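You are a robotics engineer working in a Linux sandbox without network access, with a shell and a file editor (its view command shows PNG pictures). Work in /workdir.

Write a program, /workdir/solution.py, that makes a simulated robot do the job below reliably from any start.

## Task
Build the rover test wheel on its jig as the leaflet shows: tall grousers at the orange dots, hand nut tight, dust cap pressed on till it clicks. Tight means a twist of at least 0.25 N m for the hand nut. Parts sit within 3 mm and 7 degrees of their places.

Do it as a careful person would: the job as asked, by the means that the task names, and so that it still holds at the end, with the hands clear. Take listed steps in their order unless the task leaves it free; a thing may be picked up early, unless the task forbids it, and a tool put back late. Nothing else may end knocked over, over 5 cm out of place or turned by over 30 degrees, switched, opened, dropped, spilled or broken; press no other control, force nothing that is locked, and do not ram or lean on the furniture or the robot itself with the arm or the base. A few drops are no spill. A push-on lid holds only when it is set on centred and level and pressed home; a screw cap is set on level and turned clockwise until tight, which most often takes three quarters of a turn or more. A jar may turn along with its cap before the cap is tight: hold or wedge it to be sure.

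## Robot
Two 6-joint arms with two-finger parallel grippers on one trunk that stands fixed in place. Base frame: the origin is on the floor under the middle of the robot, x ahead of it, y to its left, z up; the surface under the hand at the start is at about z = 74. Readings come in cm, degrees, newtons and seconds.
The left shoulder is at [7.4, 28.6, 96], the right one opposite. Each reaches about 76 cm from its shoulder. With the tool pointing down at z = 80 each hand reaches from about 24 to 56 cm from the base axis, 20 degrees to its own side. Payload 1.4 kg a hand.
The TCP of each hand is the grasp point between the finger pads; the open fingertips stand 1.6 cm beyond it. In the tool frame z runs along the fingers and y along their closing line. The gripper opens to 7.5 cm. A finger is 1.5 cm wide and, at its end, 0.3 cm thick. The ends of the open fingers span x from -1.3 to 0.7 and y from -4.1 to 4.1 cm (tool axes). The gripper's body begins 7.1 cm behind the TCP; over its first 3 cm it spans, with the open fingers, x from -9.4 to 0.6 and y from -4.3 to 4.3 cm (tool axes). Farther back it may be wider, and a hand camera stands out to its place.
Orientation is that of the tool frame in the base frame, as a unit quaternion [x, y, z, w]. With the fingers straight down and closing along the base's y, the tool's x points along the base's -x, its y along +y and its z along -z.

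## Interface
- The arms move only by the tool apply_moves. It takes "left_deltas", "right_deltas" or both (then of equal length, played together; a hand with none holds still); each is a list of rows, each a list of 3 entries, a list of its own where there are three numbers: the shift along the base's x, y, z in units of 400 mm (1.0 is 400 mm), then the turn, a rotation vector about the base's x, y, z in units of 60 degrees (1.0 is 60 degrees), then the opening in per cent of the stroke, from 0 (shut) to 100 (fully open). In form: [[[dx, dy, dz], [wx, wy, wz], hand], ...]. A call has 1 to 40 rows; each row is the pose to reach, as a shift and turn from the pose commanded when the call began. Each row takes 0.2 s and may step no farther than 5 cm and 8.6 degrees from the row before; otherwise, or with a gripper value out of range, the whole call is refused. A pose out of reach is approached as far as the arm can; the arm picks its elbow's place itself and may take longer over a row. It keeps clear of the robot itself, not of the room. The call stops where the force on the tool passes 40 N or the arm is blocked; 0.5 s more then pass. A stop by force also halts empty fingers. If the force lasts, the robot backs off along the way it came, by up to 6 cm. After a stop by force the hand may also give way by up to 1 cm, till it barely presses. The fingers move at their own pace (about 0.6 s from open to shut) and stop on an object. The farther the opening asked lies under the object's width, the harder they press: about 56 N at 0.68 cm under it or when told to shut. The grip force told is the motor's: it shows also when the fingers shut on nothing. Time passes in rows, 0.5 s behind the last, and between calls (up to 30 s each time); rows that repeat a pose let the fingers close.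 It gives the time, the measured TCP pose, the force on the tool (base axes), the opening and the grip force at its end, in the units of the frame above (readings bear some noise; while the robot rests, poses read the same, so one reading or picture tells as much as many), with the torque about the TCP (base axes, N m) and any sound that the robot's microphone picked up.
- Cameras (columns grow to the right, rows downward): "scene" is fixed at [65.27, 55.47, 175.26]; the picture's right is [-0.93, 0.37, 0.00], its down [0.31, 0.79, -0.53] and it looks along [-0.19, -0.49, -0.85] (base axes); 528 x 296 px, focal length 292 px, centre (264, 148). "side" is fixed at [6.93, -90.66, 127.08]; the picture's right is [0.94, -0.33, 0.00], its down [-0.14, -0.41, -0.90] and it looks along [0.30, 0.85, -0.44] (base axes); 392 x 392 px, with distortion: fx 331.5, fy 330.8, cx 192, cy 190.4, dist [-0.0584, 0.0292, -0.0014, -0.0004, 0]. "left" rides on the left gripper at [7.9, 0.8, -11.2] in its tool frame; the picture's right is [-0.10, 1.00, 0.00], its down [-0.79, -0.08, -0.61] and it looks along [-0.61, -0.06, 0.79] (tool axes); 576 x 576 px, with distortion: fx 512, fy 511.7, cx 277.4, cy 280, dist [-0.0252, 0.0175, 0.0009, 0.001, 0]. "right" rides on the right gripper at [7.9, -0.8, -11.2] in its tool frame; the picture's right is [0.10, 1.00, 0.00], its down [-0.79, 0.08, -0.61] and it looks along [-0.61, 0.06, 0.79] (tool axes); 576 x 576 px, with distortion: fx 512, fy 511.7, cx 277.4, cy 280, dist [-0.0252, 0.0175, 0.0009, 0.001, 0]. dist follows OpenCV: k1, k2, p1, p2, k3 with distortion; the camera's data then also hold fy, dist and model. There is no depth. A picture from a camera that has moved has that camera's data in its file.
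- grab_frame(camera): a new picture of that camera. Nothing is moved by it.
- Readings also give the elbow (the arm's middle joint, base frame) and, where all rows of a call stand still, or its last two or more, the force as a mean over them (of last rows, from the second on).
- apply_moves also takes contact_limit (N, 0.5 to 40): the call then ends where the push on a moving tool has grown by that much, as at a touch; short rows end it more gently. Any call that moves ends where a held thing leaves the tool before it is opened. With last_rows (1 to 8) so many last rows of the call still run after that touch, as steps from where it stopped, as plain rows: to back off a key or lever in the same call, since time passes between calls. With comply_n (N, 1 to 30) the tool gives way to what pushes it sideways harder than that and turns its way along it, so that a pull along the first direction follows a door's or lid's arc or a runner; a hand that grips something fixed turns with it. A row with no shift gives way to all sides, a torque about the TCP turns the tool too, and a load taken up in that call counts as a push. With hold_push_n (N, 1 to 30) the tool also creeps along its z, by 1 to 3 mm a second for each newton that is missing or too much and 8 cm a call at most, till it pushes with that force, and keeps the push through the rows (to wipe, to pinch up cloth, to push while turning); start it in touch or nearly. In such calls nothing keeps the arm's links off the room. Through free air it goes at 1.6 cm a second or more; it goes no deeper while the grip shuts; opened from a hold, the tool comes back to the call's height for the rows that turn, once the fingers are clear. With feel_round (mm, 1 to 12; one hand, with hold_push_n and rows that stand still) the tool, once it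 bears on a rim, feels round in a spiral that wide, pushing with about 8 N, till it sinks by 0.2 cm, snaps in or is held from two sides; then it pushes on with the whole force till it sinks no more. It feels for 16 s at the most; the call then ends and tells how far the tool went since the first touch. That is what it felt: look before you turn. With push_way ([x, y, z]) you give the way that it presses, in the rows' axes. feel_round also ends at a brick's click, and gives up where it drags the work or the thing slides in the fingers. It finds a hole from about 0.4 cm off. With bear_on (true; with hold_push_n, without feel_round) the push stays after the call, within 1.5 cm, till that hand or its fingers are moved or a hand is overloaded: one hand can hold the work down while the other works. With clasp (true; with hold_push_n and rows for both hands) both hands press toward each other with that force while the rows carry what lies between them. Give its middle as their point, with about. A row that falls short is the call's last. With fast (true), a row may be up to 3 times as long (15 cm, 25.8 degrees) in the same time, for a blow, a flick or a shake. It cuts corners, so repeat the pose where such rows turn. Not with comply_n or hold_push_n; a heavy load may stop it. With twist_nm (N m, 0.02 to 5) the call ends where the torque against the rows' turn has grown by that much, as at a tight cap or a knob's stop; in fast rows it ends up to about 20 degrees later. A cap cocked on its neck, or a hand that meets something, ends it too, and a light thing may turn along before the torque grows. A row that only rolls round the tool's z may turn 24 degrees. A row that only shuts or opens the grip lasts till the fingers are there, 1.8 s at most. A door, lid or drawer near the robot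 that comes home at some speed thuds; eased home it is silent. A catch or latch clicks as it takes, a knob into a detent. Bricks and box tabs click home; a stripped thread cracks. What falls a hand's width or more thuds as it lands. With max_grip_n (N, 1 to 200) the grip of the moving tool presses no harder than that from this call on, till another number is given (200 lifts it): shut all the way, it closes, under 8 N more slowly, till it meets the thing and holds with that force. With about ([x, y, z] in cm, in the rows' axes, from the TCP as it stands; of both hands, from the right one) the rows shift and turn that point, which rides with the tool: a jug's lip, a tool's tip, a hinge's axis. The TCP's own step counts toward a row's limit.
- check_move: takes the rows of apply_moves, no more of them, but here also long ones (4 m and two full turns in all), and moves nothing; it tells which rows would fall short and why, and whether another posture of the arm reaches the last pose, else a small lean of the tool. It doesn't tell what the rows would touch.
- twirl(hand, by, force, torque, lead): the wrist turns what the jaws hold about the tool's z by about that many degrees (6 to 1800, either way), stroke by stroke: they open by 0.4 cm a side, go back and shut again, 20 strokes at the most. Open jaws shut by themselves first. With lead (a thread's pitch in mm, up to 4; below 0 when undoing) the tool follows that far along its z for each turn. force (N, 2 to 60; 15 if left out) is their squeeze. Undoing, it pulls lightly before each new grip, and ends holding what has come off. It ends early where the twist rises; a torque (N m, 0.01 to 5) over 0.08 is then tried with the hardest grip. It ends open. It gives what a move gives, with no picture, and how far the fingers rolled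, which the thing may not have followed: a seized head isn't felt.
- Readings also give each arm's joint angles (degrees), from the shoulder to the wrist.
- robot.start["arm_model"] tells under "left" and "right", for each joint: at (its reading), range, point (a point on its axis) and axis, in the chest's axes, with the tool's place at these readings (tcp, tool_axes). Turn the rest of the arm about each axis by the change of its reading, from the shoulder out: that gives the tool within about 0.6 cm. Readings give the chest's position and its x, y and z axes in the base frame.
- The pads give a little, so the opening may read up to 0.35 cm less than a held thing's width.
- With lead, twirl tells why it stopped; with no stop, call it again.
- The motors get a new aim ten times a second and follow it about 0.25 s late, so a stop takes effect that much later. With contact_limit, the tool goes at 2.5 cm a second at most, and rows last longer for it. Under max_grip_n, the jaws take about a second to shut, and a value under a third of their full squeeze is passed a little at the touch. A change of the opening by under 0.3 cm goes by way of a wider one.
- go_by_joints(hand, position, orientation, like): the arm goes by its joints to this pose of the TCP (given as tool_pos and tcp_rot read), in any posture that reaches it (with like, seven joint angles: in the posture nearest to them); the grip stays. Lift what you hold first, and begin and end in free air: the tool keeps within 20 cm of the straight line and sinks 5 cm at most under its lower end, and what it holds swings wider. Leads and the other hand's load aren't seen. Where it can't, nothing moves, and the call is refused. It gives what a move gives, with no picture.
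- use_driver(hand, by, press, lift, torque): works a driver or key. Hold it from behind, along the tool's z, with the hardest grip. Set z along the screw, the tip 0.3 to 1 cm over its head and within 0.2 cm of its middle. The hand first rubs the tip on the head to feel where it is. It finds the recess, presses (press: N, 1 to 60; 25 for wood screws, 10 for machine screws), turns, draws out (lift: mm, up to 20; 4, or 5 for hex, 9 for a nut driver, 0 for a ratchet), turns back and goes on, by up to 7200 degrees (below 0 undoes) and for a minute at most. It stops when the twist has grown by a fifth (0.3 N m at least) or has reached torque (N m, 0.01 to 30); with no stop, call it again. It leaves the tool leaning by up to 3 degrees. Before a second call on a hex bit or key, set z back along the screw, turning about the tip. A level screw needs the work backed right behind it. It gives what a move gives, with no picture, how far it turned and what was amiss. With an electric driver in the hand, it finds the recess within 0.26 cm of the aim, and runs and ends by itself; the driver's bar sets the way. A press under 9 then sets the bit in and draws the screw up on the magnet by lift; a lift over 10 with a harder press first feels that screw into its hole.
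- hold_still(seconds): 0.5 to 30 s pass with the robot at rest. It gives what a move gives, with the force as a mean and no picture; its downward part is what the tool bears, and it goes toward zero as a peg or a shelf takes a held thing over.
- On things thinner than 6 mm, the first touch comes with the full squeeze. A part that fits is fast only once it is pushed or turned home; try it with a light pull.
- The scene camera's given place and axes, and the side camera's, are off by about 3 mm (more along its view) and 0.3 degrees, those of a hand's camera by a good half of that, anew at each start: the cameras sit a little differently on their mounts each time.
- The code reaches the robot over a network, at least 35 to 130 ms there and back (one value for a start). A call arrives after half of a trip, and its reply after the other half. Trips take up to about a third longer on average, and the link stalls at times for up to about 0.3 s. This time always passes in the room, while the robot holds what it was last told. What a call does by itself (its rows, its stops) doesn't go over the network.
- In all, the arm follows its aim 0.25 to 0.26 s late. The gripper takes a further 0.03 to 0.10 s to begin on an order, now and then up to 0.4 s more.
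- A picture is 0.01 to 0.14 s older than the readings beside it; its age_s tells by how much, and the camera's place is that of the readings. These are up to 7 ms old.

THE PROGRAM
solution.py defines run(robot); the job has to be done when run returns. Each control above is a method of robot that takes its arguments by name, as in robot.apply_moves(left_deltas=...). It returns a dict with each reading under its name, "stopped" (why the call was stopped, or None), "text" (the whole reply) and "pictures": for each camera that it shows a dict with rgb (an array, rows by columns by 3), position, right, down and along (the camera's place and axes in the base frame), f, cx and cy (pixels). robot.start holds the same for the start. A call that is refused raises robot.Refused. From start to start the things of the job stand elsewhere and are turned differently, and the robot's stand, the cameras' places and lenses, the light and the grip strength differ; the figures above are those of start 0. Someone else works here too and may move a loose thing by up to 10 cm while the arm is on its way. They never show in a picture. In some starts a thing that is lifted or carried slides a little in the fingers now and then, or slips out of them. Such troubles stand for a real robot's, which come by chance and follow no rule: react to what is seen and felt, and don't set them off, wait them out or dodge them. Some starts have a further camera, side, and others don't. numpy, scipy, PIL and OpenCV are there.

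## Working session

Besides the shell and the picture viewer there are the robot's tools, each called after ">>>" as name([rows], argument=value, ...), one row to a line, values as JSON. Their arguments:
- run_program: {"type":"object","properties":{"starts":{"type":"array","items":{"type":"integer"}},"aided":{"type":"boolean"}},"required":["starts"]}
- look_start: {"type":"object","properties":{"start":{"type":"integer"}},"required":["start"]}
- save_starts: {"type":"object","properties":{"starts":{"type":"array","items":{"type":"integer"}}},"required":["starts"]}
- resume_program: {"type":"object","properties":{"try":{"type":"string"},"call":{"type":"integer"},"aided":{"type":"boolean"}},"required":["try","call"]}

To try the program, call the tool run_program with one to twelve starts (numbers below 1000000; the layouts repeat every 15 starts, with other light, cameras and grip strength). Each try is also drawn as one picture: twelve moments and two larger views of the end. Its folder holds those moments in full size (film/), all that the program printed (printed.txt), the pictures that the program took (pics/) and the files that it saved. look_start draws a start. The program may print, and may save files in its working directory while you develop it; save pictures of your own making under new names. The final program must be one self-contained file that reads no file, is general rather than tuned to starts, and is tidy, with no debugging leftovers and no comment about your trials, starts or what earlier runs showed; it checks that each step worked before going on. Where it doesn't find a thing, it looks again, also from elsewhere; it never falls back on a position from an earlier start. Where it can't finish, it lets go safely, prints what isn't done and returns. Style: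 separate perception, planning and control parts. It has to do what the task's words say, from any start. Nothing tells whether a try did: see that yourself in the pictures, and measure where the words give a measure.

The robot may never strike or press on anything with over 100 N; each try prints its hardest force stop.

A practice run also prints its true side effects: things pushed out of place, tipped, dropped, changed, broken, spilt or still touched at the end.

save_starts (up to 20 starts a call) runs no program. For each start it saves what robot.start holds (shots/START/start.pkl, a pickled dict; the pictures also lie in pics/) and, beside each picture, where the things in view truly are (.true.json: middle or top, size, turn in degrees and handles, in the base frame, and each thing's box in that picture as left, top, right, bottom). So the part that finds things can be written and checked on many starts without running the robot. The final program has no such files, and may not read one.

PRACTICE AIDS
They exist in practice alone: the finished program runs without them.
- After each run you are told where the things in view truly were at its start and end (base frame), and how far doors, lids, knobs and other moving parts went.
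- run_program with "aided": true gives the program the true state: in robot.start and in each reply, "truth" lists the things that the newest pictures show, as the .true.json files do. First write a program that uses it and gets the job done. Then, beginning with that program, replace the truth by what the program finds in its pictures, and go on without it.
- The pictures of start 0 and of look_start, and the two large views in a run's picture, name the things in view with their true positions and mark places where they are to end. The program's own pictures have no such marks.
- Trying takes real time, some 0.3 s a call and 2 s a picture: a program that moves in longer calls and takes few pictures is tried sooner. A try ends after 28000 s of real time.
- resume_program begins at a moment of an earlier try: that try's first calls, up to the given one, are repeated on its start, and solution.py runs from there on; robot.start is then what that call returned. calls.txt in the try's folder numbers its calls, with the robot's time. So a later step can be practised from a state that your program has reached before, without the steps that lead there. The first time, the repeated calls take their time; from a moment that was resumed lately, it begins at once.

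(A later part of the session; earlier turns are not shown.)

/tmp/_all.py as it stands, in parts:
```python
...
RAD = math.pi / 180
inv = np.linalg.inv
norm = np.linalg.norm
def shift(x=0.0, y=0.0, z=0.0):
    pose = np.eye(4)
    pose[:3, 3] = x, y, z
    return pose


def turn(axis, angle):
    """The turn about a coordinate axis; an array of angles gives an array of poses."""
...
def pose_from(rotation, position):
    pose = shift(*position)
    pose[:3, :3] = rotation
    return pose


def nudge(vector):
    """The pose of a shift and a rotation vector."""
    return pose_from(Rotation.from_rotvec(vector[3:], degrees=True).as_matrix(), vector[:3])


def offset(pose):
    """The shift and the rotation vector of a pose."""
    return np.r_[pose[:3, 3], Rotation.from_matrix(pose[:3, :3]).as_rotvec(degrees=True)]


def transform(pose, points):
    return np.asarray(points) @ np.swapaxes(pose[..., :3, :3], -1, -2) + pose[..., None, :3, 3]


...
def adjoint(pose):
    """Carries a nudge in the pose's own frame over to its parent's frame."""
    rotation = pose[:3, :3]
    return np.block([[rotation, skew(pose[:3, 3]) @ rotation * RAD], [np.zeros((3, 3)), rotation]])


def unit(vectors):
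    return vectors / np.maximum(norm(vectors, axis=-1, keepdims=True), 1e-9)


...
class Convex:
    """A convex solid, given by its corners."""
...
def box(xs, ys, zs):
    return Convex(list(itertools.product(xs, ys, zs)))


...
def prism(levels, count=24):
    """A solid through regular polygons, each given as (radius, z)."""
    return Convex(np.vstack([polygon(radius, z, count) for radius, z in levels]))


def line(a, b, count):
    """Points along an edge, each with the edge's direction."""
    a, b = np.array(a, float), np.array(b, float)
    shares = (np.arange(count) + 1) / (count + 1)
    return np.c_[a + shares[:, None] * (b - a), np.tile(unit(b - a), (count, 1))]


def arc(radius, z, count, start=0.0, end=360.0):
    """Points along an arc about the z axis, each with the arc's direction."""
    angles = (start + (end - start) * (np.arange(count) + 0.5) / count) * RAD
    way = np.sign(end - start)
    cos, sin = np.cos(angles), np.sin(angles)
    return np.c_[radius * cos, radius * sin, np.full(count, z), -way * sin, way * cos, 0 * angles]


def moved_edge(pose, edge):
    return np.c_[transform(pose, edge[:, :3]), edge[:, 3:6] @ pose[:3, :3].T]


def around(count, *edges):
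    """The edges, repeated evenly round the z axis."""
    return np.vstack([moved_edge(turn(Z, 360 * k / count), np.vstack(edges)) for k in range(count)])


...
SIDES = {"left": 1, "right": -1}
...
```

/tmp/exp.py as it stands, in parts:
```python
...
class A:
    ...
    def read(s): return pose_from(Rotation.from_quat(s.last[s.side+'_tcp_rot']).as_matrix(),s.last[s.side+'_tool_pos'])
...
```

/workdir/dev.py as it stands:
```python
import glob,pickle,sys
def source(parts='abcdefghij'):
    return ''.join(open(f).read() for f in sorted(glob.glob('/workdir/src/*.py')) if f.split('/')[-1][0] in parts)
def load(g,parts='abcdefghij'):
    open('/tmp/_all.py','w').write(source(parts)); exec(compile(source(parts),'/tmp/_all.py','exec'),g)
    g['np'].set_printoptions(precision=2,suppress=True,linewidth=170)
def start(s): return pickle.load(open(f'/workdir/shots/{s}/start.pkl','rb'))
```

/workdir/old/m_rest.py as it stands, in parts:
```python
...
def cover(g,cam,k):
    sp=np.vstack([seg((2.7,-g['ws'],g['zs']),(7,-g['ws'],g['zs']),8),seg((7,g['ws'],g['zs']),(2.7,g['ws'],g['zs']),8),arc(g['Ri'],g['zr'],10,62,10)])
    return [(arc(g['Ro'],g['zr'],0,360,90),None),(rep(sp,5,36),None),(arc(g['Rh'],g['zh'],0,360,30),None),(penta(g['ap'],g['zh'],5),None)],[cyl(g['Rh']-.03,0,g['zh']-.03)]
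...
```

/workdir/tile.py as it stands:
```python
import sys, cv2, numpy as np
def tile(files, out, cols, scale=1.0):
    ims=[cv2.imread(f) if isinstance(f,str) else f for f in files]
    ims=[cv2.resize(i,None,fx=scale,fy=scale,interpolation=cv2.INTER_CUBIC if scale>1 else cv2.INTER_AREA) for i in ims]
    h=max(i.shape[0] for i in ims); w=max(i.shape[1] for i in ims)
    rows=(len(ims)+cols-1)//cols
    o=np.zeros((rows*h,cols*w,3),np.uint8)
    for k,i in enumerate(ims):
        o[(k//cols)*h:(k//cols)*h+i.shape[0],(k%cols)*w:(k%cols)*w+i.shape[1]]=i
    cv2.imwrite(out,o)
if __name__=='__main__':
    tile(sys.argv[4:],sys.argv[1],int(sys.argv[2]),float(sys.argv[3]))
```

View /workdir/v/a.png

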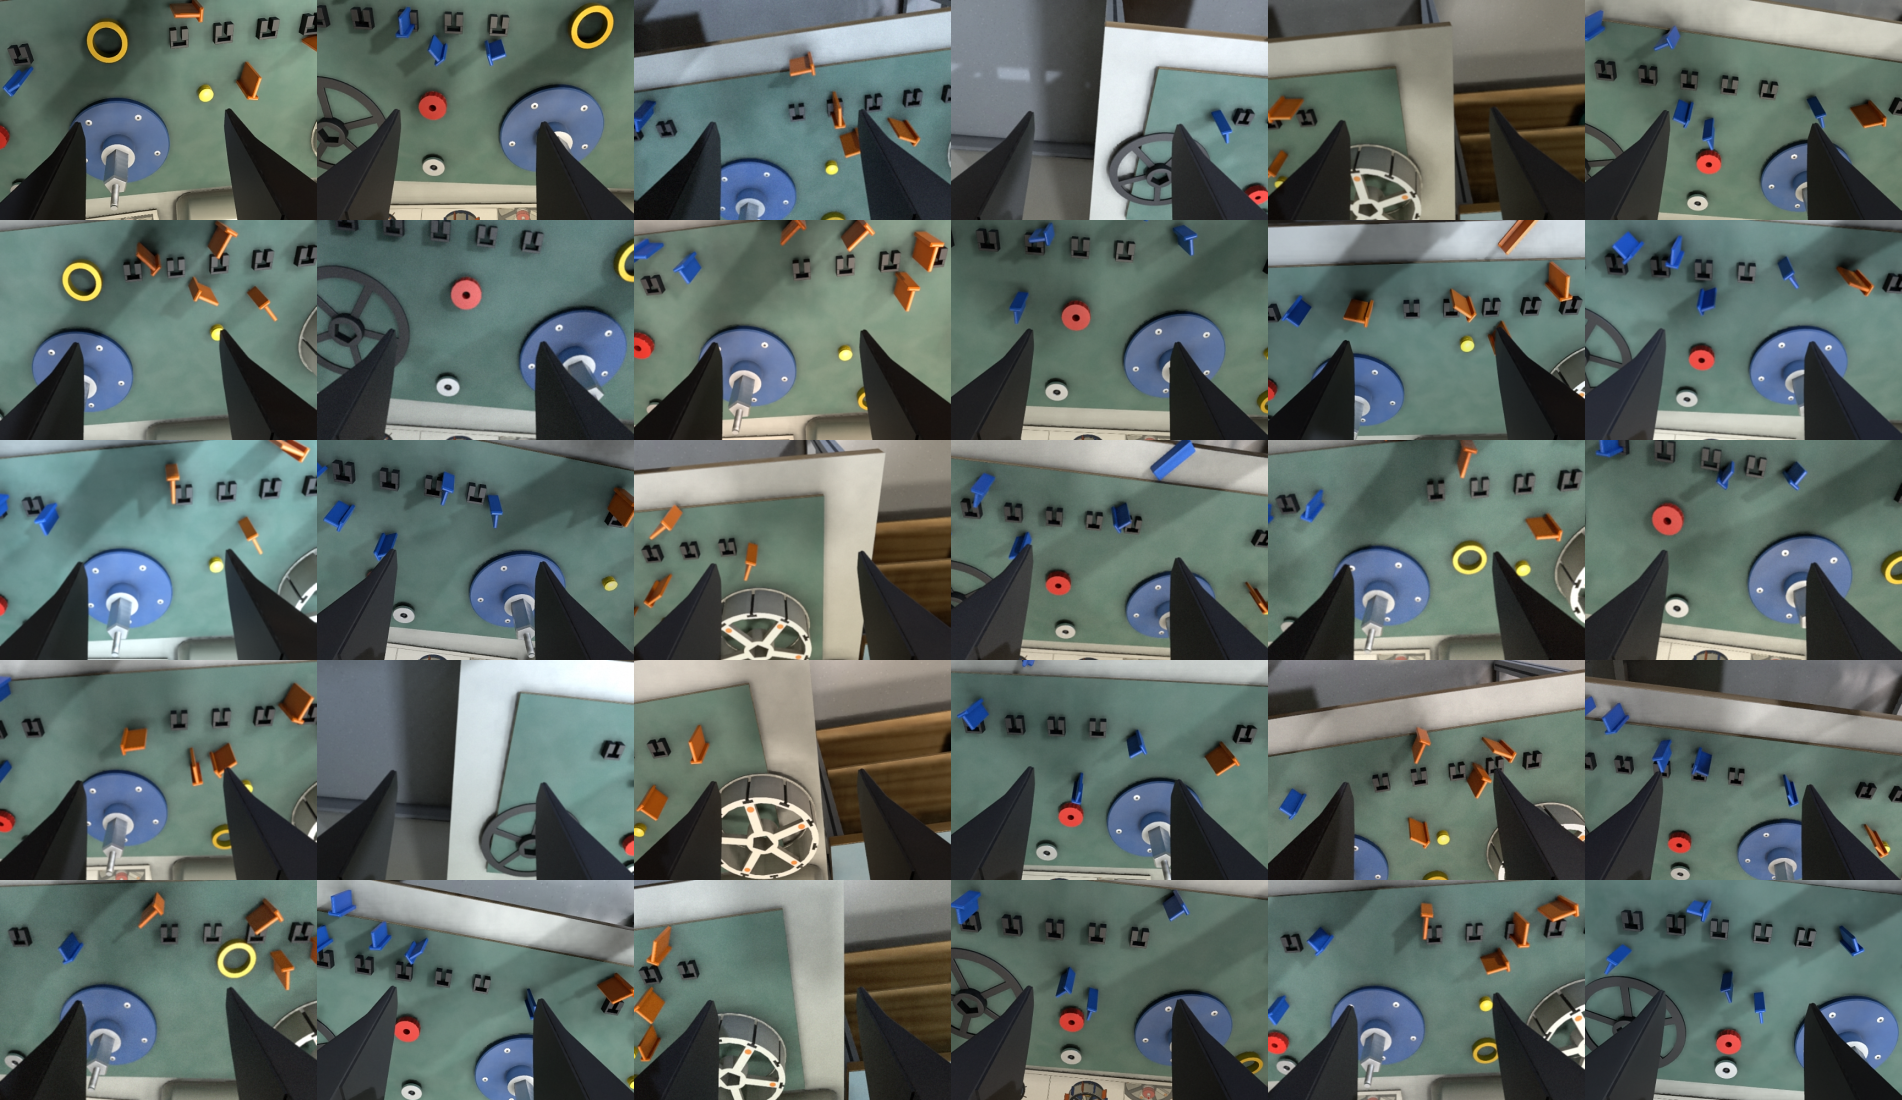

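View /workdir/v/b.png

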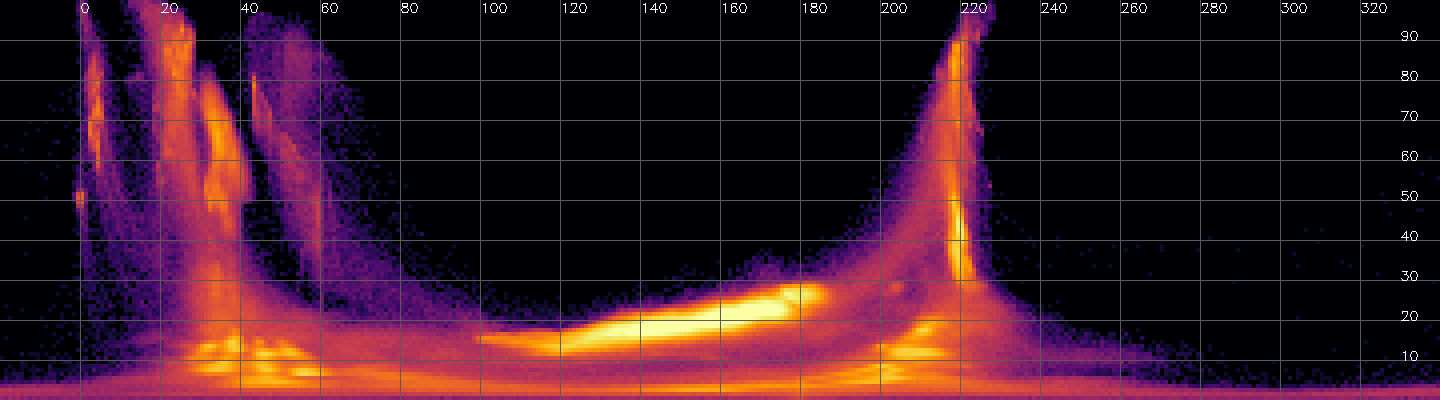

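```bash
cd /workdir && ls runs/006_start0/pics | head -8; ls runs/006_start0/pics | wc -l; head -8 runs/006_start0/calls.txt; df -h . | tail -1; python3 -c "
import pickle,cv2,numpy as np,glob
r=pickle.load(open('runs/006_start0/v00.pkl','rb')); p=r['pictures']['left']; print({k:v for k,v in p.items() if k!='rgb'}, [k for k in r if k!='read'], r['text'])
for f in sorted(glob.glob('runs/006_start0/pics/*left*.png'))[:3]: print(f,np.abs(cv2.imread(f)[:,:,::-1].astype(int)-p['rgb']).max())
"
cat >> src/b_robot.py <<'EOF'


# A finger, level by level from its tip: tool z, tool x of its slanted edge, thickness.
FINGER = ((1.6, -0.55, 0.25), (0.0, -1.9, 0.45), (-1.3, -3.0, 0.65), (-3.6, -5.1, 1.55),
          (-5.3, -9.2, 2.2), (-7.0, -9.4, 2.2))
FINGER_FRONT = 0.65
PAD = np.array([-0.15, 0.0, 0.85])


def finger_solids(sign):
    """The finger on one side, with its pad in the plane y = 0."""
    rings = [[(x, sign * y, z) for x in (back, FINGER_FRONT) for y in (0, thickness)]
             for z, back, thickness in FINGER]
    return [Convex(a + b) for a, b in zip(rings, rings[1:])]


def balls(a, b, radius):
    """A row of spheres (x, y, z, radius) from a to b."""
    count = 1 + math.ceil(norm(np.subtract(b, a)) / max(1.3 * radius, 0.5))
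    return np.c_[np.linspace(a, b, count), np.full(count, radius)]


def finger_balls():
    levels = np.array(FINGER)[::-1]
    rows = []
    for z in (1.45, 0.9, 0.3, -0.4, -1.3, -2.3, -3.4, -4.7, -6.1):
        back, thickness = (np.interp(z, levels[:, 0], levels[:, k]) for k in (1, 2))
        radius = thickness / 2
        rows.append(balls((back + radius, radius, z), (FINGER_FRONT - radius, radius, z), radius))
    return np.vstack(rows)


FINGER_SOLIDS = {sign: finger_solids(sign) for sign in (1, -1)}
FINGER_BALLS = finger_balls()
BODY_BALLS = np.vstack([balls((x, -3, -8.4), (x, 3, -8.4), 1.5) for x in (-8, -5.6, -3.2, -0.8)]
                       + [balls((-4.4, 0, -11), (-4.4, 0, -19), 3.1), balls((0, 0, -12.4), (7, 0, -12), 1.0),
                          balls((8.7, -0.8, -11.8), (8.7, 0.8, -11.8), 1.8)])
LINK_BALLS = {1: balls((0, 0, 8), (0, 0, 26.4), 3.8), 2: balls((0, 0, 6), (24.5, 0, 6), 3.6),
              3: np.vstack([balls((7.4, 0, 4), (7.4, 0, 7.5), 3.3), balls((0, 0, 0), (2, 0, 4), 3.4)])}


def hand_balls(opening):
    """Spheres that fill the hand, in the tool frame."""
    finger = FINGER_BALLS + (0, opening / 2, 0, 0)
    return np.vstack([finger, finger * (1, -1, 1, 1), BODY_BALLS])
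EOF
cat > src/c_parts.py <<'EOF'


# ======================================================================================
# Models: the parts
# ======================================================================================

TABLE_Z, MAT_Z = 74.0, 75.0


class Shape:
    """What a kind of part looks like and how much room it takes.

    Each edge is a pair: the picture feature that is higher on the edge's left, and points
    along the edge. A shape with a colour is also known by its outline in that colour.
    """

    def __init__(self, name, solids, edges=(), colour=None, period=0.0, lying=(), weight=0.0):
        self.name, self.solids, self.edges, self.colour = name, solids, list(edges), colour
        self.period, self.weight = period, weight
        self.corners = np.vstack([solid.corners for solid in solids])
        self.low, self.high = self.corners.min(0), self.corners.max(0)
        self.middle = (self.low + self.high) / 2
        self.radius = norm(self.corners - self.middle, axis=1).max()
        self.stances = [shift(z=-transform(pose, self.corners)[:, 2].min()) @ pose
                        for pose in (np.eye(4), *lying)]

    def distance(self, points):
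        return np.min([solid.distance(points) for solid in self.solids], axis=0)

    def hides(self, points, eye, margin):
        return np.any([solid.hides(points, eye, margin) for solid in self.solids], axis=0)


def pentagon_edges(apothem, z, count):
    half = apothem * math.tan(36 * RAD)
    return around(5, line((apothem, -half, z), (apothem, half, z), count))


def pentagon(apothem, z):
    return apothem / math.cos(36 * RAD), z


def hole(edge):
    return edge * (1, 1, 1, -1, -1, -1)


def hoop(inner, outer, low, high, count):
    sector = Convex([(r * math.cos(a), r * math.sin(a), z) for r in (inner, outer)
                     for a in (0, 2 * math.pi / count) for z in (low, high)])
    return [sector.moved(turn(Z, 360 * k / count)) for k in range(count)]


def spokes(half_width, low, high, first):
    spoke = box((2.0, 7.7), (-half_width, half_width), (low, high))
    return [spoke.moved(turn(Z, first + 72 * k)) for k in range(5)]


def spoke_edges(half_width, z, first):
    sides = np.vstack([line((2.7, -half_width, z), (6.9, -half_width, z), 9),
                       line((6.9, half_width, z), (2.7, half_width, z), 9)])
    return around(5, moved_edge(turn(Z, first), sides))


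COLLAR_TOP, SHAFT_TOP, STUD_TOP = 3.6, 9.56, 13.4
DRUM_HEIGHT, DRUM_HUB = 6.0, 3.0
GROUSER_HALF, HEAD_THICKNESS, HEAD_WIDTH, BLADE_WIDTH = 2.775, 0.35, 1.4, 0.4


def jig_shape():
    rim, disc_top, apothem, shoulder = 8.0, 0.8, 1.39, 9.17
    corner = pentagon(apothem, 0)[0] * np.array([math.cos(36 * RAD), math.sin(36 * RAD)])
    solids = [prism([(rim, 0), (rim, disc_top)], 48), prism([(2.5, disc_top), (2.5, COLLAR_TOP)]),
              prism([pentagon(apothem, COLLAR_TOP), pentagon(apothem, shoulder), pentagon(1.23, SHAFT_TOP)], 5),
              prism([(0.5, SHAFT_TOP), (0.5, STUD_TOP)], 12)]
    edges = [("any", arc(rim, disc_top, 90)),
             ("bright", around(5, moved_edge(shift(x=6.2), arc(0.495, 1.04, 10)))),
             ("bright", arc(2.5, COLLAR_TOP, 40)),
             ("any", around(5, line((*corner, COLLAR_TOP), (*corner, shoulder), 8))),
             ("any", pentagon_edges(1.23, SHAFT_TOP, 5)), ("any", arc(0.4, STUD_TOP, 10))]
    return Shape("jig", solids, edges, period=72)


def drum_shape():
    outer, inner, z = 8.73, 7.6, DRUM_HEIGHT
    slot = [(outer, -0.25), (8.4, -0.25), (8.4, -0.75), (7.9, -0.75), (7.9, 0.75), (8.4, 0.75), (8.4, 0.25),
            (outer, 0.25)]
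    slot_edges = [line((*a, z), (*b, z), n) for a, b, n in zip(slot, slot[1:], (1, 2, 2, 6, 2, 2, 1))]
    necks = [line((outer, -0.25, 0.6), (outer, -0.25, z), 5), line((outer, 0.25, z), (outer, 0.25, 0.6), 5)]
    solids = (hoop(inner + 0.1, outer, 0, z, 20) + spokes(0.7, z - 1, z, 0)
              + [prism([(2.48, z - DRUM_HUB), (2.48, z)])])
    edges = [("bright", around(10, *slot_edges, arc(outer, z, 10, 4, 32))), ("bright", spoke_edges(0.7, z, 0)),
             ("bright", around(5, arc(2.48, z, 3, 25, 47), line((-inner, -1, z), (-inner, 1, z), 5))),
             ("bright", hole(pentagon_edges(1.43, z, 5))), ("any", around(10, *necks)),
             ("warm", around(5, moved_edge(shift(x=6.8), arc(0.51, z, 12))))]
    return Shape("wheel drum", solids, edges, period=72, weight=0.2)


def cover_shape():
    solids = hoop(7.55, 9.0, 0, 0.4, 20) + spokes(0.58, 0, 0.4, 36) + [prism([(2.38, 0), (2.38, 1.6)])]
    edges = [("any", arc(9.0, 0.4, 100)), ("any", around(5, arc(7.5, 0.4, 12, 26, -26))),
             ("any", spoke_edges(0.58, 0.4, 36)), ("any", arc(2.38, 1.6, 30)),
             ("any", hole(pentagon_edges(1.435, 1.6, 5)))]
    return Shape("wheel cover", solids, edges, period=72, weight=0.07)


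def grouser_shape(name, length, colour):
    """A T-section: the back of its head is the plane x = 0, and its blade points along x."""
    def bar(back, front, width):
        ends = ((GROUSER_HALF, 0.1), (GROUSER_HALF - 0.16, 0.0))
        return Convex([(x, y * (width / 2 - cut), sign * z) for z, cut in ends for sign in (1, -1)
                       for x in (back + cut, front - cut) for y in (1, -1)])

    lean = math.degrees(math.atan2((HEAD_WIDTH - BLADE_WIDTH) / 2, length - HEAD_THICKNESS))
    solids = [bar(0, HEAD_THICKNESS, HEAD_WIDTH), bar(0.1, length, BLADE_WIDTH)]
    return Shape(name, solids, colour=colour, period=360, lying=(turn(Y, -90), turn(Y, lean) @ turn(X, 90)))


def ring_shape(name, radius, bore, height, colour):
    edges = [("bright", hole(arc(bore, height, round(16 + 12 * bore))))] if bore else []
    if not colour:
        edges.append(("any", arc(radius, height, 60)))
    return Shape(name, [prism([(radius, 0), (radius, height)], 40)], edges, colour)


JIG, DRUM, COVER = jig_shape(), drum_shape(), cover_shape()
TALL = grouser_shape("tall grouser", 3.0, "orange")
SHORT = grouser_shape("short grouser", 2.1, "blue")
SPACER = ring_shape("hub spacer", 2.5, 1.82, 1.6, "yellow")
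WASHER = ring_shape("washer", 1.9, 0.56, 0.6, None)
NUT = ring_shape("hand nut", 2.0, 0.54, 1.9, "red")
CAP = ring_shape("dust cap", 1.0, 0, 1.7, "yellow")
GROUSERS = (TALL, SHORT)
WASHER_POST = 1.0

# Heights of the parts' feet over the jig's foot when the wheel is built.
SPACER_Z = COLLAR_TOP
DRUM_Z = SPACER_Z + SPACER.high[Z] + DRUM_HUB - DRUM_HEIGHT
COVER_Z = DRUM_Z + DRUM_HEIGHT
WASHER_Z = COVER_Z + COVER.high[Z]
NUT_Z = WASHER_Z + WASHER.high[Z]


def slot_seat(number):
    """A grouser's place in the drum's frame; the even slots are those at the orange dots."""
    return turn(Z, 36 * number) @ shift(7.975, 0, 0.4 + GROUSER_HALF)


class Thing:
    """A part at a pose; `fixed` if it is on the jig or belongs to the bench."""

    def __init__(self, shape, pose, fixed=False):
        self.shape, self.pose, self.fixed = shape, pose, fixed

    @property
    def middle(self):
        return transform(self.pose, [self.shape.middle])[0]
EOF
cat > src/d_vision.py <<'EOF'


# ======================================================================================
# Perception: pictures and model fitting
# ======================================================================================

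# Colour contrasts that do not change with shading, as weights of red, green and blue.
CONTRASTS = {"warm": (1, -0.5, -0.5), "orange": (1, -0.5, -0.5), "red": (1, -0.5, -0.5),
             "yellow": (0.5, 0.5, -1), "blue": (-1, 0, 1), "green": (-0.5, 1, -0.5)}
# Lowest hue, highest hue and lowest saturation of the parts' colours.
HUES = {"red": (-15, 12, 0.35), "orange": (12, 38, 0.4), "yellow": (39, 72, 0.33), "blue": (203, 240, 0.42)}


class View:
    """A picture, with the pose of its camera and the things that are known to block the sight."""

    def __init__(self, picture):
        self.image = cv2.GaussianBlur(np.asarray(picture["rgb"], np.float32), (0, 0), 0.6)
        axes = Rotation.from_matrix(np.c_[picture["right"], picture["down"], picture["along"]])
        self.pose = pose_from(axes.as_matrix(), picture["position"])
        self.focal = np.array([picture["f"], picture.get("fy", picture["f"])])
        self.centre = np.array([picture["cx"], picture["cy"]])
        self.lens = np.array(picture.get("dist", np.zeros(5)), float)
        self.size = np.array(self.image.shape[1::-1])
        self.hand, self.last_row = [], self.size[1]
        self.features = {"any": self.image / math.sqrt(3)}

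    def project(self, points):
        local = transform(inv(self.pose), points)
        x, y = np.moveaxis(np.clip(local[..., :2] / np.maximum(local[..., 2:], 0.5), -3, 3), -1, 0)
        k1, k2, p1, p2, k3 = self.lens
        r = np.minimum(x * x + y * y, 1.0)
        gain = 1 + r * (k1 + r * (k2 + r * k3))
        return np.stack([x * gain + 2 * p1 * x * y + p2 * (r + 2 * x * x),
                         y * gain + 2 * p2 * x * y + p1 * (r + 2 * y * y)], -1) * self.focal + self.centre

    def point_at(self, pixel, z):
        """Where the ray through a pixel meets the level z."""
        flat = cv2.undistortPoints(((pixel - self.centre) / self.focal).reshape(1, 1, 2), np.eye(3), self.lens)
        ray = self.pose[:3, :3] @ np.append(flat, 1)
        return self.pose[:3, 3] + ray * (z - self.pose[2, 3]) / min(ray[2], -0.01)

    def contains(self, pixels, border=0.0):
        return ((pixels >= border) & (pixels <= np.array([self.size[0], self.last_row]) - 1 - border)).all(-1)

    def feature(self, name):
        if name not in self.features:
            if name == "bright":
                self.features[name] = self.image.mean(2)
            else:
                self.features[name] = 300 * (self.image @ np.float32(CONTRASTS[name])) / (self.image.sum(2) + 30)
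        return self.features[name]

    def coloured(self, colour):
        if "hsv" not in self.features:
            self.features["hsv"] = cv2.cvtColor(self.image, cv2.COLOR_RGB2HSV)
        hue, saturation, value = np.moveaxis(self.features["hsv"], -1, 0)
        low, high, least = HUES[colour]
        return ((hue - low) % 360 < high - low) & (saturation > least) & (value * saturation > 14)

    def outlines(self, thing):
        return [cv2.convexHull(self.project(transform(thing.pose, solid.corners)).astype(np.float32))[:, 0]
                for solid in thing.shape.solids]

    def covered(self, things, margin=0):
        """The pixels that the things cover."""
        mask = np.zeros(self.image.shape[:2], np.uint8)
        for thing in things:
            paint(mask, self.outlines(thing))
        return cv2.dilate(mask, np.ones((2 * margin + 1,) * 2, np.uint8)) > 0

    def blocked(self, things=()):
        mask = self.covered([*self.hand, *things], 4)
        mask[self.last_row:] = True
        return mask

    def sample(self, image, pixels):
        pixels = pixels.astype(np.float32)
        return cv2.remap(np.asarray(image, np.float32), pixels[..., 0], pixels[..., 1], cv2.INTER_LINEAR)

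    def find_edges(self, feature, pixels, normals, radius):
        """How far along its normal from each pixel the likeliest edge lies; NaN if there is none."""
        steps = np.arange(-radius - 1, radius + 1.01, 0.5)
        profile = self.sample(self.feature(feature), pixels[:, None] + steps[:, None] * normals[:, None])
        slope = profile[:, :-2] - profile[:, 2:]
        slope = norm(slope, axis=2) if slope.ndim == 3 else slope
        before, here, after, steps = slope[:, :-2], slope[:, 1:-1], slope[:, 2:], steps[2:-2]
        peak = (here >= before) & (here > after) & (here > 2.5)
        score = peak * np.sqrt(np.abs(here)) * np.exp(-(steps / radius) ** 2)
        best = np.arange(len(pixels)), score.argmax(1)
        curve = np.minimum(before[best] - 2 * here[best] + after[best], -1e-6)
        return np.where(score[best] > 0, steps[best[1]] + (before[best] - after[best]) / (4 * curve), np.nan)


def paint(mask, outlines, origin=0.0):
    for outline in outlines:
        cv2.fillConvexPoly(mask, np.round((outline - origin) * 16).astype(np.int32), 1, cv2.LINE_8, 4)
    return mask


def silhouette(view, thing, spacing=3.0):
    """Points along the outline of a thing as the view sees it, in the thing's frame."""
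    pixels = [view.project(transform(thing.pose, s.corners)).astype(np.float32) for s in thing.shape.solids]
    hulls = [cv2.convexHull(p, clockwise=True, returnPoints=False)[:, 0] for p in pixels]
    points = []
    for k, (solid, hull) in enumerate(zip(thing.shape.solids, hulls)):
        ends = np.append(hull, hull[0])
        along = np.append(0, np.cumsum(norm(np.diff(pixels[k][ends], axis=0), axis=1)))
        marks = np.linspace(0, along[-1], int(np.clip(along[-1] / spacing, 12, 160)), endpoint=False) + 0.3
        side = np.minimum(np.searchsorted(along, marks), len(hull)) - 1
        share = ((marks - along[side]) / np.maximum(np.diff(along)[side], 1e-6))[:, None]
        a, b = ends[side], ends[side + 1]
        outside = np.ones(len(marks), bool)
        for other, other_hull in zip(pixels[:k] + pixels[k + 1:], hulls[:k] + hulls[k + 1:]):
            outside &= [cv2.pointPolygonTest(other[other_hull], tuple(map(float, p)), True) < -0.5
                        for p in pixels[k][a] * (1 - share) + pixels[k][b] * share]
        start, step = solid.corners[a], solid.corners[b] - solid.corners[a]
        points.append(np.c_[start + share * step, unit(step)][outside])
    return np.vstack(points)


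def in_sight(view, thing, points, blockers, margin):
    """Which of the points, given in the thing's frame, no blocker hides."""
    points, eye = transform(thing.pose, points), view.pose[:3, 3]
    free = np.ones(len(points), bool)
    for blocker in blockers:
        ways, to_middle = unit(points - eye), blocker.middle - eye
        near = norm(np.cross(ways, to_middle), axis=1) < blocker.shape.radius + margin
        if near.any():
            back = inv(blocker.pose)
            free[near] &= ~blocker.shape.hides(transform(back, points[near]), transform(back, [eye])[0], margin)
    return free


def match_edges(view, thing, blockers, radius):
    """Model points that should show, the pixels where their edges were found, and the normals."""
    edges = [(feature, edge[in_sight(view, thing, edge[:, :3], [thing], -0.03)])
             for feature, edge in thing.shape.edges]
    if thing.shape.colour:
        edges.append((thing.shape.colour, silhouette(view, thing)))
    features = np.concatenate([np.full(len(edge), feature) for feature, edge in edges])
    edge = np.vstack([edge for _, edge in edges])
    pixels = view.project(transform(thing.pose, edge[:, :3]))
    ways = unit(view.project(transform(thing.pose, edge[:, :3] + 0.02 * edge[:, 3:])) - pixels)
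    normals = np.c_[-ways[:, 1], ways[:, 0]]
    shows = view.contains(pixels, radius + 2)
    shows[shows] = in_sight(view, thing, edge[shows, :3], blockers, 0.06 + 0.02 * radius)
    steps = np.full(len(edge), np.nan)
    for feature in np.unique(features[shows]):
        some = shows & (features == feature)
        steps[some] = view.find_edges(feature, pixels[some], normals[some], radius)
    found = pixels + steps[:, None] * normals
    return edge[shows, :3], found[shows], normals[shows], (features != "any")[shows], shows.mean()


class Fit:
    """The pose at which a shape's edges lie best on those of a picture.

    `spread` is the covariance of the first guess and `information` what the picture adds, both
    for nudges in the part's frame. `seen` is the share of its edges that should show, and
    `support` the share of those that was found.
    """

    PIXEL_NOISE, EDGE_BIAS = 0.8, 0.35

    def __init__(self, view, shape, guess, spread, others=(), radii=(8, 5, 3, 2, 2)):
        self.shape, self.pose, self.guess = shape, guess, guess
        self.support = self.seen = self.count = self.error = 0.0
        self.information, self.bias = np.zeros((6, 6)), 0.0
        self.prior = np.diag(np.full(7, self.EDGE_BIAS ** -2))
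        self.prior[:6, :6] = inv(spread)
        for radius in radii:
            thing = Thing(shape, self.pose)
            points, found, normals, signed, self.seen = match_edges(view, thing, [*view.hand, *others], radius)
            good = ~np.isnan(found[:, 0])
            if good.sum() < 12:
                self.support = self.count = 0.0
                return
            for _ in range(3):
                errors = self.improve(view, points[good], found[good], normals[good], signed[good], radius)
            self.count = float((np.abs(errors) < 1.0).sum())
            self.support, self.error = self.count / len(points), float(np.median(np.abs(errors)))

    def improve(self, view, points, found, normals, signed, radius):
        errors = ((view.project(transform(self.pose, points)) - found) * normals).sum(1) + self.bias * signed
        relative = inv(view.pose) @ self.pose
        local = transform(relative, points)
        pull = normals * view.focal / local[:, 2:]
        pull = np.c_[pull, -(pull * local[:, :2]).sum(1) / local[:, 2]] @ relative[:3, :3]
        rows = np.c_[pull, np.cross(points, pull) * RAD, signed]
        scale = max(0.5, radius / 4)
        weights = 1 / (1 + (errors / scale) ** 2) / max(self.PIXEL_NOISE, scale) ** 2
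        normal = rows.T @ (rows * weights[:, None])
        away = np.append(offset(inv(self.guess) @ self.pose), self.bias)
        step = -np.linalg.solve(normal + self.prior, rows.T @ (errors * weights) + self.prior @ away)
        self.pose, self.bias = self.pose @ nudge(step[:6]), self.bias + step[6]
        self.information = normal[:6, :6] - np.outer(normal[6, :6], normal[6, :6]) / (normal + self.prior)[6, 6]
        return errors


def spread_of(sigmas, frame=np.eye(4)):
    """The covariance of independent nudges along the axes of a frame, given in the part's frame."""
    carry = adjoint(frame)
    return carry @ np.diag(np.square(sigmas)) @ carry.T


def level_spread(shape, pose, across, up, tilt, yaw):
    """The same for nudges along the base's axes, about the middle of the part."""
    return spread_of((across, across, up, tilt, tilt, yaw), pose_from(pose[:3, :3].T, shape.middle))


# ======================================================================================
# Perception: finding parts
# ======================================================================================

class Chart:
    """A grid of points over a rectangle of the bench."""

    def __init__(self, xs, ys, step=0.25):
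        self.step, self.origin = step, np.array([xs[0], ys[0]])
        self.points = np.stack(np.meshgrid(np.arange(*xs, step), np.arange(*ys, step)), -1)

    def pixels(self, view, z):
        return view.project(np.dstack([self.points, np.full(self.points.shape[:2], z)]))

    def cell(self, position):
        return tuple(np.round((np.asarray(position)[..., :2] - self.origin) / self.step).astype(int).T[::-1])


def plan_view(shape, yaw, step):
    """A part seen from straight above, and the band around it."""
    half = int((shape.high[X] + 1.2) / step)
    outlines = [cv2.convexHull(np.float32(transform(turn(Z, yaw), solid.corners)[:, :2] / step))[:, 0]
                for solid in shape.solids]
    inside = paint(np.zeros((2 * half + 1,) * 2, np.uint8), outlines, -half)
    if shape is WASHER:
        cv2.circle(inside, (half, half), round(0.5 / step), 0, -1)
    band = cv2.dilate(inside, cv2.getStructuringElement(cv2.MORPH_ELLIPSE, (2 * round(0.9 / step) + 1,) * 2))
    return np.float32(inside), np.float32(band - inside)


def guess_flat(view, shape, chart, floor, others=(), count=3):
    """Likely poses of a part that is known by its top face, with their scores, best first."""
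    feature, top = {JIG: (view.feature("blue"), 0.8), DRUM: (view.feature("bright"), DRUM_HEIGHT),
                    COVER: (-view.image[..., 1], 0.4), WASHER: (view.image[..., 0], 0.6)}[shape]
    pixels = chart.pixels(view, floor + top)
    valid = np.float32(view.sample(~view.blocked(others), pixels) > 0.99)
    values = view.sample(feature, pixels) * valid

    def total(image, template):
        return cv2.filter2D(image, -1, template, borderType=cv2.BORDER_CONSTANT)

    yaws = np.arange(0, shape.period, 6) if shape in (DRUM, COVER) else [0.0]
    scores = []
    for yaw in yaws:
        inside, band = plan_view(shape, yaw, chart.step)
        counts = [np.maximum(total(valid, template), 1) for template in (inside, band)]
        means = [total(values, template) / n for template, n in zip((inside, band), counts)]
        scatter = sum(total(values ** 2, t) / n - m ** 2 for t, n, m in zip((inside, band), counts, means))
        share = np.minimum(counts[0] / inside.sum(), counts[1] / band.sum())
        contrast = means[0] - means[1]
        scores.append(contrast / np.sqrt(np.abs(contrast ** 2 + 2 * scatter) + 100) * np.sqrt(share) * (share > 0.3))
    best, which = np.max(scores, 0), np.argmax(scores, 0)
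    guesses = []
    for _ in range(count):
        cell = np.unravel_index(best.argmax(), best.shape)
        guesses.append((float(best[cell]), shift(*chart.points[cell], floor) @ turn(Z, yaws[which[cell]])))
        best[norm(chart.points - chart.points[cell], axis=2) < 2.0] = -1
    return [guess for guess in guesses if guess[0] > 0.25]


def colour_field(view, colour, others):
    """1 where the colour shows, -1 where it does not, and 0 where known things are in the way."""
    return np.float32(np.where(view.coloured(colour), 1, -1) * ~view.blocked(others))


def agreement(view, field, thing):
    """The shares of a thing's outline that show its colour and that show another."""
    outlines = view.outlines(thing)
    area = max(cv2.contourArea(cv2.convexHull(np.vstack(outlines))), 1.0)
    values = field[paint(np.zeros(field.shape, np.uint8), outlines) > 0]
    if view.contains(np.vstack(outlines)).all():
        area = len(values)
    return (values > 0).sum() / area, (values < 0).sum() / area


def guess_coloured(view, shapes, field, blob, floor, count=5):
    """Poses of the shapes whose outlines cover a blob best."""
    rows, columns = np.nonzero(blob)
    pixel = np.array([columns.mean(), rows.mean()])
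    depth = norm(view.point_at(pixel, floor + 2) - view.pose[:3, 3])
    scale, half = min(1.0, 10 * depth / view.focal[0]), 64
    warp = np.c_[np.eye(2) * scale, half - scale * pixel]
    patch = cv2.warpAffine(np.where(blob, field, np.minimum(field, 0)), warp, (2 * half,) * 2)
    guesses = []
    for shape in shapes:
        for stance, yaw in itertools.product(shape.stances, np.arange(0, max(shape.period, 1), 15)):
            pose = shift(z=floor) @ turn(Z, yaw) @ stance
            middle = Thing(shape, pose).middle
            thing = Thing(shape, shift(*(view.point_at(pixel, middle[Z]) - middle)) @ pose)
            outlines = [(outline - pixel) * scale + half for outline in view.outlines(thing)]
            corner = np.floor(np.vstack(outlines).min(0))
            size = np.ceil(np.vstack(outlines).max(0) - corner).astype(int) + 1
            if size.max() < 2 * half:
                template = np.float32(paint(np.zeros(size[::-1], np.uint8), outlines, corner))
                if shape is SPACER:
                    template *= 0.8
                _, score, _, place = cv2.minMaxLoc(cv2.matchTemplate(patch, template, cv2.TM_CCORR))
                moved = view.point_at(pixel + (place - corner) / scale, middle[Z])
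                guesses.append((score, Thing(shape, shift(*(moved - middle)) @ pose)))
    return [thing for _, thing in sorted(guesses, key=lambda guess: -guess[0])[:count]]
EOF
```

```text
000_left.json
000_left.png
000_right.json
000_right.png
000_scene.json
000_scene.png
000_side.json
000_side.png
78
1 2.2 s apply_moves
2 3.7 s apply_moves
3 6.1 s apply_moves
4 6.2 s grab_frame
5 8.5 s apply_moves
6 8.6 s grab_frame
7 10.0 s apply_moves
8 10.1 s grab_frame
/dev/vda        252G  1.7G   80G   2% /
{'position': array([26.99, 11.41, 99.73]), 'right': array([0.7936, 0.5369, 0.2862]), 'down': array([ 0.112 , -0.5913,  0.7985]), 'along': array([ 0.598 , -0.6017, -0.5294]), 'f': 512.0, 'cx': 277.4, 'cy': 280.0, 'fy': 511.7, 'dist': array([-0.0252,  0.0175,  0.0009,  0.001 ,  0.    ]), 'model': 'radial', 'age_s': 0.015} ['stopped', 'text', 'taken', 'truth', 'pictures', 'cmd'] taken
runs/006_start0/pics/000_left.png 231
runs/006_start0/pics/005_left.png 0
runs/006_start0/pics/007_left.png 255
```

```bash
cd /workdir && python3 - <<'EOF'
import re
s=open('src/d_vision.py').read()
s=s.replace('''            if name == "bright":
                self.features[name] = self.image.mean(2)''','''            if name in ("bright", "dark"):
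                self.features[name] = self.image.mean(2) * (1 if name == "bright" else -1)''')
open('src/d_vision.py','w').write(s)
EOF
cat >> dev.py <<'EOF'
def overlay(g,view,things,size=400,pad=10,others=(),box=None):
    import numpy as np, cv2
    P=[];F=[]
    for t in things:
        pts,found,n,sg,seen=g['match_edges'](view,t,[*view.hand,*others],2)
        u=view.project(g['transform'](t.pose,pts)); P.append(u); F.append(np.nan_to_num(np.linalg.norm(found-u,axis=1),nan=9)<1)
    P=np.vstack(P) if P else np.zeros((0,2)); F=np.concatenate(F) if F else []
    if box is not None: c,h=np.array(box[:2],float),box[2]
    elif len(P): c=(P.min(0)+P.max(0))/2; h=(P.max(0)-P.min(0)).max()/2+pad
    else: c,h=np.array([288,288.]),288
    z=size/(2*h); M=np.array([[z,0,size/2-z*c[0]],[0,z,size/2-z*c[1]]])
    im=cv2.warpAffine((255*(np.clip(view.image[:,:,::-1],0,255)/255)**.8).astype('uint8'),M,(size,size),flags=cv2.INTER_CUBIC)
    for u,f in zip(P,F): cv2.circle(im,tuple(np.round((M@np.r_[u,1])*16).astype(int).tolist()),16,(0,255,0) if f else (255,0,255),-1,cv2.LINE_AA,4)
    return im
EOF
python3 - <<'EOF'
import dev; dev.load(globals())
from tile import tile
ims=[];O={'left':[],'right':[]}
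for s in range(15):
    st=dev.start(s)
    for side in SIDES:
        v=View(st['pictures'][side]); T=pose_from(Rotation.from_quat(st[side+'_tcp_rot']).as_matrix(),st[side+'_tool_pos']); w=st[side+'_grip_width']
        sh=Shape('f',[c.moved(shift(y=g*w/2)) for g in (1,-1) for c in FINGER_SOLIDS[g][:2]],colour='dark')
        f=Fit(v,sh,T,spread_of((.3,.3,.3,.1,.1,.1)),radii=(12,8,5,3,2,2)); O[side].append(np.r_[offset(inv(T)@f.pose)[:3],f.support,f.error,f.bias])
        if s<2:
            for g in (1,-1):
                u=v.project(transform(f.pose,[(-.5,g*3.9,0)]))[0]; ims.append(dev.overlay(globals(),v,[Thing(sh,f.pose)],box=(*u,90)))
for s in O: print(np.mean(O[s],0),np.std(O[s],0))
print(np.c_[O['left'],O['right']])
tile(ims,'v/a.png',4)
EOF
```

```text
[0.05 0.03 0.02 0.44 0.47 0.13] [0.14 0.09 0.13 0.1  0.15 0.11]
[ 0.08 -0.02  0.01  0.48  0.42  0.16] [0.08 0.08 0.14 0.02 0.04 0.13]
[[ 0.14  0.06 -0.02  0.48  0.41  0.18  0.04  0.04  0.18  0.48  0.46  0.36]
 [ 0.13  0.04  0.05  0.49  0.44  0.19 -0.05  0.06 -0.04  0.46  0.45 -0.1 ]
 [-0.06  0.03  0.05  0.1   1.    0.   -0.02  0.13 -0.02  0.49  0.42  0.03]
 [-0.13 -0.17  0.22  0.49  0.37  0.12  0.16 -0.05 -0.11  0.46  0.5   0.12]
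 [-0.07  0.11  0.04  0.49  0.41  0.12 -0.02  0.01  0.12  0.46  0.4   0.21]
 [ 0.29  0.16 -0.17  0.46  0.53  0.12  0.12 -0.06 -0.12  0.49  0.39  0.24]
 [ 0.06  0.14  0.07  0.49  0.35  0.07  0.11 -0.1  -0.07  0.48  0.39  0.4 ]
 [-0.11 -0.09  0.07  0.48  0.39  0.12  0.21 -0.01  0.12  0.47  0.4   0.11]
 [-0.   -0.04 -0.16  0.48  0.44  0.3   0.05  0.14 -0.02  0.48  0.46 -0.04]
 [ 0.02 -0.03  0.12  0.47  0.39  0.15  0.07 -0.04 -0.12  0.45  0.34  0.13]
 [ 0.06  0.05  0.2   0.39  0.53 -0.15  0.07  0.02  0.19  0.5   0.36  0.26]
 [ 0.11  0.   -0.19  0.48  0.4   0.31  0.03 -0.15 -0.23  0.5   0.39  0.11]
 [ 0.24  0.07 -0.17  0.5   0.41  0.06  0.21 -0.14  0.31  0.47  0.47  0.16]
 [ 0.25 -0.02 -0.04  0.32  0.57  0.17  0.21  0.02 -0.    0.47  0.41  0.22]
 [-0.21  0.16  0.19  0.49  0.42  0.24  0.04 -0.09 -0.12  0.47  0.4   0.26]]
```

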